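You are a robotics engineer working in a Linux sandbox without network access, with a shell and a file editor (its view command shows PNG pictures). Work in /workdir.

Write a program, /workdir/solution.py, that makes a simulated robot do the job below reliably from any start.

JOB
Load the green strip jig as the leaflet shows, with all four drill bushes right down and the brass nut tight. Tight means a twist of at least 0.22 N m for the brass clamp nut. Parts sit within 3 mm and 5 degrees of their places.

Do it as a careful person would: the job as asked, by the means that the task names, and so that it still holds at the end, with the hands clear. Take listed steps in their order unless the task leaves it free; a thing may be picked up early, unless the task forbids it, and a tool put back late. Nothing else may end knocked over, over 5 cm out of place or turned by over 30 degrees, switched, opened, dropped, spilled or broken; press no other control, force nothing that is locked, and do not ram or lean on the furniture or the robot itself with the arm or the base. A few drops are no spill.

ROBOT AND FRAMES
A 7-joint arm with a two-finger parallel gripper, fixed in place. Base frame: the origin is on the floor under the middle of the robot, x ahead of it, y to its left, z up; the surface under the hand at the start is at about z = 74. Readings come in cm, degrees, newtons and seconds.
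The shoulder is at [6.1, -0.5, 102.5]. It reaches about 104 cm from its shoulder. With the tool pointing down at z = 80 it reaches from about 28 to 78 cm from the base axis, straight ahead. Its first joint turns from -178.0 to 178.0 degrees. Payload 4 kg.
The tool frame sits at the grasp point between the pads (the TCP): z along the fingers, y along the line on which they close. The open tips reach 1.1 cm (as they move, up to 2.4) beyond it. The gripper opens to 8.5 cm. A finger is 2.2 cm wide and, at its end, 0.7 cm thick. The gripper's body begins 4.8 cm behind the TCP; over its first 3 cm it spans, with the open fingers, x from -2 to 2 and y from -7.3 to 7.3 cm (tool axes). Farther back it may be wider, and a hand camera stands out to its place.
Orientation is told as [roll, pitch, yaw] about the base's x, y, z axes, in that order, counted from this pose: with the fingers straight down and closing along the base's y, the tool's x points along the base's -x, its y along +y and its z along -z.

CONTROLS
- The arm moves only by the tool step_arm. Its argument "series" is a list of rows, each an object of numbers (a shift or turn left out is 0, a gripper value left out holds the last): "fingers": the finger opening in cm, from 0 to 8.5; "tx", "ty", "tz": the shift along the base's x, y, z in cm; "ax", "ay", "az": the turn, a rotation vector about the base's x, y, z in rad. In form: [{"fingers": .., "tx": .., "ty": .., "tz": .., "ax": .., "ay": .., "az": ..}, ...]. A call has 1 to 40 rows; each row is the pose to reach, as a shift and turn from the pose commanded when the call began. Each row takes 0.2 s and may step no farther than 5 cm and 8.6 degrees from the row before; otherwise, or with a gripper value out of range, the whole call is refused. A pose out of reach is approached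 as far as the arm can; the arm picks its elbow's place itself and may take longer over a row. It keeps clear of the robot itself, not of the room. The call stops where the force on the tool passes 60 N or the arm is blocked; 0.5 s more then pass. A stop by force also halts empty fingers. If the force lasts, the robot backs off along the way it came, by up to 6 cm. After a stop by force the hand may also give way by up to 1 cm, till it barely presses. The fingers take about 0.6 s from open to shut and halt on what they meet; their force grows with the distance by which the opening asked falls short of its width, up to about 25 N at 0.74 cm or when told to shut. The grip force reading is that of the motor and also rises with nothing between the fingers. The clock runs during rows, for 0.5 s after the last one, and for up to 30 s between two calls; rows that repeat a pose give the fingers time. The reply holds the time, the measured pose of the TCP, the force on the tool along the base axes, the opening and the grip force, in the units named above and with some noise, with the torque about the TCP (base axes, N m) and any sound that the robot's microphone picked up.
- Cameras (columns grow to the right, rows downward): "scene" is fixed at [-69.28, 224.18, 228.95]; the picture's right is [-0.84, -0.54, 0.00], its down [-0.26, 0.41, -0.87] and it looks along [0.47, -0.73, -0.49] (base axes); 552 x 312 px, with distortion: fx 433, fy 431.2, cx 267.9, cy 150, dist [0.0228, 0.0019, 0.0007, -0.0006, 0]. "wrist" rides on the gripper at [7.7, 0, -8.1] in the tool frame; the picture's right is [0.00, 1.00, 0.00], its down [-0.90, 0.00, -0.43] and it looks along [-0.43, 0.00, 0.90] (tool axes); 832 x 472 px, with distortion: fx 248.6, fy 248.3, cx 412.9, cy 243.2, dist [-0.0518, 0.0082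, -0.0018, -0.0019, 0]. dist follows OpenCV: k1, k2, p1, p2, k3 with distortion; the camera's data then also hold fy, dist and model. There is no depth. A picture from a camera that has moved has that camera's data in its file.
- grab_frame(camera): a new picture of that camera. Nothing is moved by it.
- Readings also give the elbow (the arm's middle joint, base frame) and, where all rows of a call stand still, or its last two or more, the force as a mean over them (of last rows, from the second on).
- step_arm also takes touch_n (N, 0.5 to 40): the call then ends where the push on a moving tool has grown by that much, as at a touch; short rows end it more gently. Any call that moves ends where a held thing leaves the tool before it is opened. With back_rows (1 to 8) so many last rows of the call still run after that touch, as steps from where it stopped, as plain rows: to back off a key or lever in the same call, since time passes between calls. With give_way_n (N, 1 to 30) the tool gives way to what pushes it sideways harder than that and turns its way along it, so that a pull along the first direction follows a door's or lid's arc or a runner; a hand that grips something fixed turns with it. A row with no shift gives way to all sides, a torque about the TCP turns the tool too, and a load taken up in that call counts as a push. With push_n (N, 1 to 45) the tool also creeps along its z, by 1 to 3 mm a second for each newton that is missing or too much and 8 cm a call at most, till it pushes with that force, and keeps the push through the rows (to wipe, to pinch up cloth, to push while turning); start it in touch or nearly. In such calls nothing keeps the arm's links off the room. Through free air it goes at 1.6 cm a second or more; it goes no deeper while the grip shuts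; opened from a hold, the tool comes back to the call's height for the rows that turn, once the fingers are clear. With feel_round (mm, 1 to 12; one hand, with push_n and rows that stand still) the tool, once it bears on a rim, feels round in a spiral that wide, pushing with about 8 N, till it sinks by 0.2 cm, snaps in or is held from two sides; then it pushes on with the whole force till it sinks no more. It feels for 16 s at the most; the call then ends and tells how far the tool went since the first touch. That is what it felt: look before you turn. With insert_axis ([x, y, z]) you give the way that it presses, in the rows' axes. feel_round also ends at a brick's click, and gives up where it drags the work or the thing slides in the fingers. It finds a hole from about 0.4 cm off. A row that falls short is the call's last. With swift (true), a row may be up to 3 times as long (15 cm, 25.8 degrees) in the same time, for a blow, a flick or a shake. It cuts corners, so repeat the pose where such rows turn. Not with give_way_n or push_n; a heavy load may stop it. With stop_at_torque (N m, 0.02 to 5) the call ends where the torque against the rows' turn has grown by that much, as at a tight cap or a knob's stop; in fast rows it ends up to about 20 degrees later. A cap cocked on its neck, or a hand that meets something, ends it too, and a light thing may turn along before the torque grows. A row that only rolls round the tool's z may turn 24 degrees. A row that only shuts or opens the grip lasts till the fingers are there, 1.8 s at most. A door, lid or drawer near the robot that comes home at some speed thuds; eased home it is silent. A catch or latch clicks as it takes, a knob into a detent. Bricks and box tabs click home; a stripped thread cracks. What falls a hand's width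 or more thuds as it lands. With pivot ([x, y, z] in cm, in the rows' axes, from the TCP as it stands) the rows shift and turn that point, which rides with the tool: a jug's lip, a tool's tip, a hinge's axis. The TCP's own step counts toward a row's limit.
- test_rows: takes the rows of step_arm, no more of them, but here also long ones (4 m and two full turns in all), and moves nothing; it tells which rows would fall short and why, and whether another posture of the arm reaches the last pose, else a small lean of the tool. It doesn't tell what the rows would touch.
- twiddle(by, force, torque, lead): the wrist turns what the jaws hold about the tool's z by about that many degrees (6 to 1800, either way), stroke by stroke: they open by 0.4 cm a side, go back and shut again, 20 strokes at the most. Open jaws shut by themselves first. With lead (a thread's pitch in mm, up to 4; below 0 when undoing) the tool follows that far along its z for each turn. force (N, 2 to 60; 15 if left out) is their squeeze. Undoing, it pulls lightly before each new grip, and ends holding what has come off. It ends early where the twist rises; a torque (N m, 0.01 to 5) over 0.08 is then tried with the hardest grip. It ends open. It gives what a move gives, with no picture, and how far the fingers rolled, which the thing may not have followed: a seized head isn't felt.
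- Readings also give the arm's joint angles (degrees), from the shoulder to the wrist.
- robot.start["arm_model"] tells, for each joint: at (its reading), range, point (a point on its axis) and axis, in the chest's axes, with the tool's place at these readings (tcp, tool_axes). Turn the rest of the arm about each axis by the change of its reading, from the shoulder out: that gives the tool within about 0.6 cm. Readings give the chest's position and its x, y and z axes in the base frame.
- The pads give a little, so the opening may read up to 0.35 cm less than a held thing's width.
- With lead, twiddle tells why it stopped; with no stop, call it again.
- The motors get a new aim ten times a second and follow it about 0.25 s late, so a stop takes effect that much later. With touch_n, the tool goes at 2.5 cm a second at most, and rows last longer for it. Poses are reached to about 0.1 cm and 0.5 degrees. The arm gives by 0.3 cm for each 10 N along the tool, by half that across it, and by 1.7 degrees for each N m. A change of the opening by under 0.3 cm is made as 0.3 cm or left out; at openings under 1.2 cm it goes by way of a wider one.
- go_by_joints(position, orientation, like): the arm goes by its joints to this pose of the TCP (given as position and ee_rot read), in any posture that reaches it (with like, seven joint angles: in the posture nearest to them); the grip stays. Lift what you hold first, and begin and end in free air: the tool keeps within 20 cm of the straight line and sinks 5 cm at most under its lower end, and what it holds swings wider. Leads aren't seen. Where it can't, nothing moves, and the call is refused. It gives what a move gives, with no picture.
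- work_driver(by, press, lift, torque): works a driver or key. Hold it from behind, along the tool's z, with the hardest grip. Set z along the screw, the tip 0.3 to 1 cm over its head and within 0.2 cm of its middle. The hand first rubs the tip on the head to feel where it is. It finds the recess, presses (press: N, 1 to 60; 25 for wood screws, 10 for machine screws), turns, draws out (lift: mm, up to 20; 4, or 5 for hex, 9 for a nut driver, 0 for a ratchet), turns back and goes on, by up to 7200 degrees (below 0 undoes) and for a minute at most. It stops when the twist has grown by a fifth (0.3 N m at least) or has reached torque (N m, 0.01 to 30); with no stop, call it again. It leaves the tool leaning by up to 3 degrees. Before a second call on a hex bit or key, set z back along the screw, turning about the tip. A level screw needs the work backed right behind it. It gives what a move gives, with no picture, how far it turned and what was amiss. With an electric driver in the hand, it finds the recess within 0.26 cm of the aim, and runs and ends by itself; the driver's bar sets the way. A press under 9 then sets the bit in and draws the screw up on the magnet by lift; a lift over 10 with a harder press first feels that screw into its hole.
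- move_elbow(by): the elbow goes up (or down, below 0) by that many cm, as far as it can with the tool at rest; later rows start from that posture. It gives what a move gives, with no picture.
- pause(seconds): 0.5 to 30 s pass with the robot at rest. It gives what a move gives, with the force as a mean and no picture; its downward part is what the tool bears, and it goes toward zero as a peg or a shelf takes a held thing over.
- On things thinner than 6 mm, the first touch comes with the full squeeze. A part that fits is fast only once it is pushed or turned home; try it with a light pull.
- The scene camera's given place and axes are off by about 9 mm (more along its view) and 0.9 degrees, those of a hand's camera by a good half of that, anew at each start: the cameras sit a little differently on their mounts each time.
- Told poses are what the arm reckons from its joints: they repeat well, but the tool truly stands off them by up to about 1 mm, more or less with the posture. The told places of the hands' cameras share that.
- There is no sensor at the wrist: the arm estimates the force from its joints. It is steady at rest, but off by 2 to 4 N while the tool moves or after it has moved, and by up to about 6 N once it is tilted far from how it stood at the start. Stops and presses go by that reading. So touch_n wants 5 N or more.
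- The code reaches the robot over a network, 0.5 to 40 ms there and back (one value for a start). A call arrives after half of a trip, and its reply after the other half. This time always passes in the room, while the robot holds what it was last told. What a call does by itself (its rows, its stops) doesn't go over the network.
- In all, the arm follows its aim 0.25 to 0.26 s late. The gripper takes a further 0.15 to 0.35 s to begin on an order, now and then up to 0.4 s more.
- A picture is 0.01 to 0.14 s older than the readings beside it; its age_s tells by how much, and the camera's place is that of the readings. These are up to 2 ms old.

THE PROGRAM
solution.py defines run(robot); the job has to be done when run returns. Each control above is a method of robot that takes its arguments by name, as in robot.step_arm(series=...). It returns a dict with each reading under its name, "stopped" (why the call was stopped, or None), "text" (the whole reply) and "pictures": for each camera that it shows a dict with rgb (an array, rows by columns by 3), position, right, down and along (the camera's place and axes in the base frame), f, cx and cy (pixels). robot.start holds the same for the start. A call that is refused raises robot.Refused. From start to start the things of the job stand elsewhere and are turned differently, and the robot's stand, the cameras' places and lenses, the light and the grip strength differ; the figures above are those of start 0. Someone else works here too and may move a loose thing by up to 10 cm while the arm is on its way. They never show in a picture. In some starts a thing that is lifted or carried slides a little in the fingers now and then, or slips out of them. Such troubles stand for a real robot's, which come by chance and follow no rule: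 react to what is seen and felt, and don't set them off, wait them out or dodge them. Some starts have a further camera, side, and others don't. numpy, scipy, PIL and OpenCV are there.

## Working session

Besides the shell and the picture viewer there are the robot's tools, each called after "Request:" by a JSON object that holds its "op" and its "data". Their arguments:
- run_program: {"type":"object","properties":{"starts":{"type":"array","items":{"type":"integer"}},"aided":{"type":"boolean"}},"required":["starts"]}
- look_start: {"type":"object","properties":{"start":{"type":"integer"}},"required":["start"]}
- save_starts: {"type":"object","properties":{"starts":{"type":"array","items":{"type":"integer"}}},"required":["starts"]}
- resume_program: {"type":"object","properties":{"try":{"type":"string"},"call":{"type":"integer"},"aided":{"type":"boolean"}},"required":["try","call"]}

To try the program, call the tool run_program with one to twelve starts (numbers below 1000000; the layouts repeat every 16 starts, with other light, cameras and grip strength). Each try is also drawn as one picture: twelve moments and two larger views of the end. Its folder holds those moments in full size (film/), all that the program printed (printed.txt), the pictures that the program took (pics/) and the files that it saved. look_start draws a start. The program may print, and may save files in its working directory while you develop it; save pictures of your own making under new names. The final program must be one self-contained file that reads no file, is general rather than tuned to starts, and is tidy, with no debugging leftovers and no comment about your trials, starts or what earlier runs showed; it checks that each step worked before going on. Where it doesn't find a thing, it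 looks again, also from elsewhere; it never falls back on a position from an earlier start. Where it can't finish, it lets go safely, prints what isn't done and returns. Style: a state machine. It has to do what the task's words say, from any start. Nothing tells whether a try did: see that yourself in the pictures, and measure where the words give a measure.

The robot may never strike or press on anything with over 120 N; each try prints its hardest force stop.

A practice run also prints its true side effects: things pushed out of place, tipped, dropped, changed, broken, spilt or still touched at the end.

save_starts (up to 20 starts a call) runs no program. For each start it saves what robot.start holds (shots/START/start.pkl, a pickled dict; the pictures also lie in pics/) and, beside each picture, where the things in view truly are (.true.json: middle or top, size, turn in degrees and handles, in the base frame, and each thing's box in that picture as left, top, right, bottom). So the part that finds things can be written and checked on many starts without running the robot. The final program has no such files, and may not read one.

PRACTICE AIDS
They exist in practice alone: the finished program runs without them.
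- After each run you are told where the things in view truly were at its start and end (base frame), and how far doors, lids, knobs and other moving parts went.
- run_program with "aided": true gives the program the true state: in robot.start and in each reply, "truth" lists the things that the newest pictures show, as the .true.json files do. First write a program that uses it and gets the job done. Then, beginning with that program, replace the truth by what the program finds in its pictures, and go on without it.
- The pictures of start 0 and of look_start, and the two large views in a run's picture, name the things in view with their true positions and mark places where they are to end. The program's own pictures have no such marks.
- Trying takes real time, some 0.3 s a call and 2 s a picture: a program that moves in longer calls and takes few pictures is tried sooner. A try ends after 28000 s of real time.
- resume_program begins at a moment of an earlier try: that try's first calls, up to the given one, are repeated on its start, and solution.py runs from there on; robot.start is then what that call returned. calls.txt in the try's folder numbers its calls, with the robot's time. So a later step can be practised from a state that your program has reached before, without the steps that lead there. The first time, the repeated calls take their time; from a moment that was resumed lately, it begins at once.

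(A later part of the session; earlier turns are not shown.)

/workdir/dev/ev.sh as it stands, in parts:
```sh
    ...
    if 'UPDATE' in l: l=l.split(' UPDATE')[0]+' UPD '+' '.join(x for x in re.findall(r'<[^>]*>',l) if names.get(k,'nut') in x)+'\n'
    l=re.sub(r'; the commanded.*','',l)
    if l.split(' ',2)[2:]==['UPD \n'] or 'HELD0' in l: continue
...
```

Request:
{"op": "run_program", "data": {"starts": [911112,122233,233354,344475,455596,566717,677838,788959]}}

```text
start 911112: the program ran to its end; ended at 941 s after 390 calls; force stops 0; side effects: none; picture: runs/044_start911112/film.png
truly, at the start (base frame, cm): steel wear strip middle [45.7, 41.8, 74.6], turned 160.0 degrees; blue bush plate middle [71.1, 31.5, 74.7], turned -109.0 degrees; large drill bush middle [68.7, 6.0, 75.3], turned 102.0 degrees; large drill bush middle [67.2, -8.2, 75.9], turned -93.0 degrees; small drill bush middle [63.3, -3.4, 74.9], turned 91.0 degrees; clamp collar middle [57.8, -7.3, 74.7], turned 70.0 degrees; brass clamp nut middle [49.2, -10.0, 74.9], turned 116.0 degrees
truly, at the end (base frame, cm): steel wear strip middle [61.0, 15.0, 76.6], turned 90.0 degrees; blue bush plate middle [61.0, 15.0, 77.9], turned -90.0 degrees; large drill bush middle [61.0, 8.8, 78.5], turned 177.0 degrees; large drill bush middle [61.0, 21.2, 78.5], turned -15.0 degrees; small drill bush middle [61.0, 18.3, 78.5], turned -43.0 degrees; small drill bush middle [61.0, 11.7, 78.5], turned -131.0 degrees; clamp collar middle [61.0, 15.0, 79.3], turned 145.0 degrees; brass clamp nut middle [61.0, 15.0, 80.9], turned 161.0 degrees; leaflet middle [92.0, 11.0, 87.3], turned -91.0 degrees; drill bush block middle [67.1, -10.0, 74.9], turned -93.0 degrees
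BRING broke off: stopped in row 7: the held thing left the tool; the commanded pose is now the measured one
TAKE broke off: stopped in row 8: the held thing left the tool; the commanded pose is now the measured one
TAKE broke off: stopped in row 6: the held thing left the tool; the commanded pose is now the measured one
The jig is loaded and the nut bears a twist of 0.43 N m.

start 122233: the program ran to its end; ended at 746 s after 279 calls; force stops 0; side effects: none; picture: runs/044_start122233/film.png
truly, at the start (base frame, cm): steel wear strip middle [46.2, 1.4, 74.6], turned 67.0 degrees; blue bush plate middle [62.6, 41.7, 74.7], turned -75.0 degrees; large drill bush middle [69.4, -8.3, 75.3], turned -52.0 degrees; large drill bush middle [53.2, -13.8, 75.3], turned -129.0 degrees; small drill bush middle [62.7, -11.7, 75.3], turned 130.0 degrees; small drill bush middle [58.5, -16.9, 75.3], turned 93.0 degrees; clamp collar middle [69.2, 7.6, 74.7], turned 18.0 degrees; brass clamp nut middle [49.9, -25.4, 74.9], turned 155.0 degrees; drill bush block middle [66.0, -22.0, 74.9], turned -90.0 degrees
truly, at the end (base frame, cm): steel wear strip middle [61.0, 5.0, 76.6], turned 90.0 degrees; blue bush plate middle [61.0, 5.0, 77.9], turned -90.0 degrees; large drill bush middle [61.0, -1.2, 78.5], turned -98.0 degrees; large drill bush middle [61.0, 11.2, 78.5], turned -23.0 degrees; small drill bush middle [61.0, 1.7, 78.5], turned 144.0 degrees; small drill bush middle [61.0, 8.3, 78.5], turned 138.0 degrees; clamp collar middle [61.0, 5.0, 79.3], turned 93.0 degrees; brass clamp nut middle [61.0, 5.0, 80.9], turned -148.0 degrees; leaflet middle [87.8, 5.7, 87.3], turned -74.0 degrees; drill bush block middle [66.0, -22.0, 74.9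], turned -90.0 degrees
The jig is loaded and the nut bears a twist of 0.34 N m.

start 233354: the program ran to its end; ended at 734 s after 278 calls; force stops 0; side effects: none; picture: runs/044_start233354/film.png
truly, at the start (base frame, cm): steel wear strip middle [57.0, 32.0, 74.6], turned 63.0 degrees; blue bush plate middle [70.6, 7.3, 74.7], turned 72.0 degrees; large drill bush middle [76.5, -8.2, 75.3], turned 106.0 degrees; large drill bush middle [56.9, -15.9, 75.3], turned -111.0 degrees; small drill bush middle [65.5, -17.5, 75.9], turned -86.0 degrees; small drill bush middle [60.8, -31.7, 75.3], turned -168.0 degrees; clamp collar middle [50.0, 10.0, 74.7], turned -163.0 degrees; brass clamp nut middle [57.9, -8.1, 74.9], turned -92.0 degrees; drill bush block middle [65.4, -15.5, 74.9], turned -86.0 degrees
truly, at the end (base frame, cm): steel wear strip middle [61.0, 10.0, 76.6], turned 90.0 degrees; blue bush plate middle [61.0, 9.9, 77.9], turned 90.0 degrees; large drill bush middle [61.0, 3.7, 78.5], turned 121.0 degrees; large drill bush middle [61.0, 16.1, 78.5], turned -74.0 degrees; small drill bush middle [61.0, 13.2, 78.5], turned -15.0 degrees; small drill bush middle [61.0, 6.6, 78.5], turned -94.0 degrees; clamp collar middle [61.0, 10.0, 79.3], turned -89.0 degrees; brass clamp nut middle [61.0, 10.0, 80.9], turned -22.0 degrees; leaflet middle [91.9, 10.4, 87.3], turned -96.0 degrees; drill bush block middle [65.4, -15.5, 74.9], turned -86.0 degrees
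The jig is loaded and the nut bears a twist of 0.30 N m.

start 344475: the program ran to its end; ended at 785 s after 303 calls; force stops 0; side effects: none; picture: runs/044_start344475/film.png
truly, at the start (base frame, cm): steel wear strip middle [56.4, 52.6, 74.6], turned -70.0 degrees; blue bush plate middle [49.6, 27.8, 74.7], turned 100.0 degrees; large drill bush middle [58.9, 3.4, 75.3], turned -143.0 degrees; large drill bush middle [70.0, -5.9, 75.3], turned 99.0 degrees; small drill bush middle [76.3, -3.9, 74.9], turned -67.0 degrees; small drill bush middle [60.7, -2.4, 75.3], turned 135.0 degrees; clamp collar middle [47.6, 12.1, 74.7], turned -85.0 degrees; brass clamp nut middle [43.5, -8.0, 74.9], turned -40.0 degrees
truly, at the end (base frame, cm): steel wear strip middle [66.0, 20.0, 76.6], turned -90.0 degrees; blue bush plate middle [66.0, 20.0, 77.9], turned 90.0 degrees; large drill bush middle [66.1, 13.8, 78.5], turned -113.0 degrees; large drill bush middle [66.1, 26.2, 78.5], turned -171.0 degrees; small drill bush middle [66.1, 23.2, 78.5], turned 14.0 degrees; small drill bush middle [66.0, 16.6, 78.5], turned 180.0 degrees; clamp collar middle [66.0, 20.0, 79.3], turned -42.0 degrees; brass clamp nut middle [66.0, 20.0, 80.9], turned 16.0 degrees; leaflet middle [85.7, 32.8, 87.3], turned -75.0 degrees; drill bush block middle [79.7, -1.0, 74.9], turned -64.0 degrees
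The jig is loaded and the nut bears a twist of 0.42 N m.

start 455596: the program ran to its end; ended at 784 s after 300 calls; force stops 0; side effects: none; picture: runs/044_start455596/film.png
truly, at the start (base frame, cm): steel wear strip middle [55.7, 43.9, 74.6], turned -7.0 degrees; blue bush plate middle [71.8, 36.8, 74.7], turned -89.0 degrees; large drill bush middle [60.1, 6.4, 75.3], turned 100.0 degrees; large drill bush middle [70.2, 8.0, 75.9], turned -107.0 degrees; small drill bush middle [73.9, -6.1, 75.3], turned -71.0 degrees; small drill bush middle [57.4, -12.4, 75.3], turned 16.0 degrees; clamp collar middle [71.3, -11.6, 74.7], turned -8.0 degrees; brass clamp nut middle [48.4, -9.8, 74.9], turned 174.0 degrees
truly, at the end (base frame, cm): steel wear strip middle [61.0, 25.0, 76.6], turned -90.0 degrees; blue bush plate middle [61.0, 25.0, 77.9], turned -90.0 degrees; large drill bush middle [61.0, 31.2, 78.5], turned 175.0 degrees; large drill bush middle [61.0, 18.8, 78.5], turned -90.0 degrees; small drill bush middle [61.0, 28.3, 78.5], turned 42.0 degrees; small drill bush middle [61.0, 21.7, 78.5], turned 76.0 degrees; clamp collar middle [61.0, 25.0, 79.3], turned 68.0 degrees; brass clamp nut middle [61.0, 25.0, 80.9], turned -125.0 degrees; drill bush block middle [69.6, 6.3, 74.9], turned -107.0 degrees; leaflet middle [90.5, 17.6, 87.3], turned -98.0 degrees
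TAKE broke off: stopped in row 7: the held thing left the tool; the commanded pose is now the measured one
The jig is loaded and the nut bears a twist of 0.50 N m.

start 566717: the program ran to its end; ended at 757 s after 288 calls; force stops 0; side effects: none; picture: runs/044_start566717/film.png
truly, at the start (base frame, cm): steel wear strip middle [39.1, 37.7, 74.6], turned 101.0 degrees; blue bush plate middle [62.4, 64.9, 74.7], turned -153.0 degrees; large drill bush middle [71.9, 20.0, 75.3], turned -16.0 degrees; large drill bush middle [65.2, 9.3, 75.3], turned -51.0 degrees; small drill bush middle [56.7, 7.6, 75.9], turned -93.0 degrees; small drill bush middle [74.8, -1.6, 75.3], turned -177.0 degrees; clamp collar middle [39.0, 23.9, 74.7], turned -99.0 degrees; brass clamp nut middle [58.8, -6.6, 74.9], turned -21.0 degrees; drill bush block middle [56.8, 9.6, 74.9], turned -93.0 degrees
truly, at the end (base frame, cm): steel wear strip middle [61.0, 35.0, 76.6], turned 90.0 degrees; blue bush plate middle [61.0, 34.9, 77.9], turned -90.0 degrees; large drill bush middle [61.0, 41.1, 78.5], turned -1.0 degrees; large drill bush middle [61.0, 28.8, 78.5], turned -20.0 degrees; small drill bush middle [61.0, 31.6, 78.5], turned -15.0 degrees; small drill bush middle [61.0, 38.2, 78.5], turned -60.0 degrees; clamp collar middle [61.0, 35.0, 79.3], turned -99.0 degrees; brass clamp nut middle [61.0, 35.0, 80.9], turned 51.0 degrees; leaflet middle [86.1, 22.7, 87.3], turned -89.0 degrees; drill bush block middle [56.8, 9.6, 74.9], turned -93.0 degrees
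The jig is loaded and the nut bears a twist of 0.45 N m.

start 677838: the program ran to its end; ended at 792 s after 294 calls; force stops 0; side effects: none; picture: runs/044_start677838/film.png
truly, at the start (base frame, cm): steel wear strip middle [40.0, 22.4, 74.6], turned 101.0 degrees; blue bush plate middle [79.2, 21.5, 74.7], turned -98.0 degrees; large drill bush middle [75.2, -0.9, 75.3], turned 52.0 degrees; large drill bush middle [59.2, -6.3, 75.9], turned -115.0 degrees; small drill bush middle [70.7, -20.3, 75.3], turned 142.0 degrees; small drill bush middle [84.2, -10.3, 75.3], turned -157.0 degrees; clamp collar middle [79.0, 6.2, 74.7], turned 86.0 degrees; brass clamp nut middle [58.0, -21.2, 74.9], turned -149.0 degrees; drill bush block middle [58.4, -8.0, 74.9], turned -115.0 degrees
truly, at the end (base frame, cm): steel wear strip middle [66.0, 15.0, 76.6], turned 90.0 degrees; blue bush plate middle [66.0, 15.0, 77.9], turned -90.0 degrees; large drill bush middle [66.0, 21.2, 78.5], turned 127.0 degrees; large drill bush middle [66.0, 8.9, 78.5], turned -90.0 degrees; small drill bush middle [66.0, 11.7, 78.5], turned -112.0 degrees; small drill bush middle [66.0, 18.3, 78.5], turned -67.0 degrees; clamp collar middle [66.1, 15.0, 79.3], turned 162.0 degrees; brass clamp nut middle [66.0, 15.0, 80.9], turned -78.0 degrees; leaflet middle [94.6, 20.7, 87.3], turned -91.0 degrees; drill bush block middle [58.4, -8.0, 74.9], turned -115.0 degrees
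AIM broke off: something has moved
The jig is loaded and the nut bears a twist of 0.31 N m.

start 788959: the program ran to its end; ended at 811 s after 323 calls; force stops 0; side effects: none; picture: runs/044_start788959/film.png
truly, at the start (base frame, cm): steel wear strip middle [56.1, 40.5, 74.6], turned 5.0 degrees; blue bush plate middle [41.1, 18.9, 74.7], turned -42.0 degrees; large drill bush middle [72.2, 3.2, 75.3], turned 22.0 degrees; large drill bush middle [71.3, -8.2, 75.9], turned -83.0 degrees; small drill bush middle [53.1, -10.7, 75.3], turned 105.0 degrees; small drill bush middle [64.6, -24.4, 75.3], turned 106.0 degrees; clamp collar middle [51.6, -1.6, 74.7], turned -12.0 degrees; brass clamp nut middle [47.8, -27.8, 74.9], turned 20.0 degrees
truly, at the end (base frame, cm): steel wear strip middle [61.0, 10.0, 76.6], turned -90.0 degrees; blue bush plate middle [61.0, 10.0, 77.9], turned -90.0 degrees; large drill bush middle [61.0, 16.2, 78.5], turned 82.0 degrees; large drill bush middle [61.0, 3.8, 78.5], turned 0.0 degrees; small drill bush middle [61.0, 6.6, 78.5], turned -165.0 degrees; small drill bush middle [61.1, 13.3, 78.5], turned -180.0 degrees; clamp collar middle [61.1, 10.0, 79.3], turned 77.0 degrees; brass clamp nut middle [61.0, 10.0, 80.9], turned 122.0 degrees; drill bush block middle [71.5, -9.9, 74.9], turned -83.0 degrees; leaflet middle [89.8, 3.1, 87.3], turned -82.0 degrees
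AIM broke off: something has moved
The jig is loaded and the nut bears a twist of 0.41 N m.
```

```bash
cd /workdir; md5sum solution.py; for r in runs/04[1-4]_*; do cmp -s $r/solution.py solution.py || echo "differs $r"; done; echo "tries: $(ls -d runs/04[1-4]_* | wc -l)"; cat runs/04[1-4]_*/printed.txt | sed -E 's/stopped in row [0-9]+: //; s/; the commanded.*//; s/twist of .*/twist/' | sort | uniq -c; echo "tries with slips: $(grep -lE 'left the tool|slipped out' runs/04[1-4]_*/printed.txt | wc -l)"; grep -ohE 'twist of [0-9.]+' runs/04[1-4]_*/printed.txt | sort | sed -n '1p;$p'
```

```text
ad1a56dbf2714c078fb6819dcf66f3c9  solution.py
tries: 32
      7 AIM broke off: something has moved
      7 BRING broke off: the held thing left the tool
      1 LOWER broke off: the part slipped out
      1 TAKE broke off: something is in the way
     10 TAKE broke off: the held thing left the tool
      2 TAKE broke off: the width is wrong
     32 The jig is loaded and the nut bears a twist
tries with slips: 12
twist of 0.30
twist of 0.56
```

```bash
cd /workdir && md5sum solution.py && python3 -m py_compile solution.py && echo compiles && wc -l solution.py && grep -nE "open\(|truth|pickle|np\.load|imread|imwrite" solution.py | head
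```

```text
ad1a56dbf2714c078fb6819dcf66f3c9  solution.py
compiles
1771 solution.py
```

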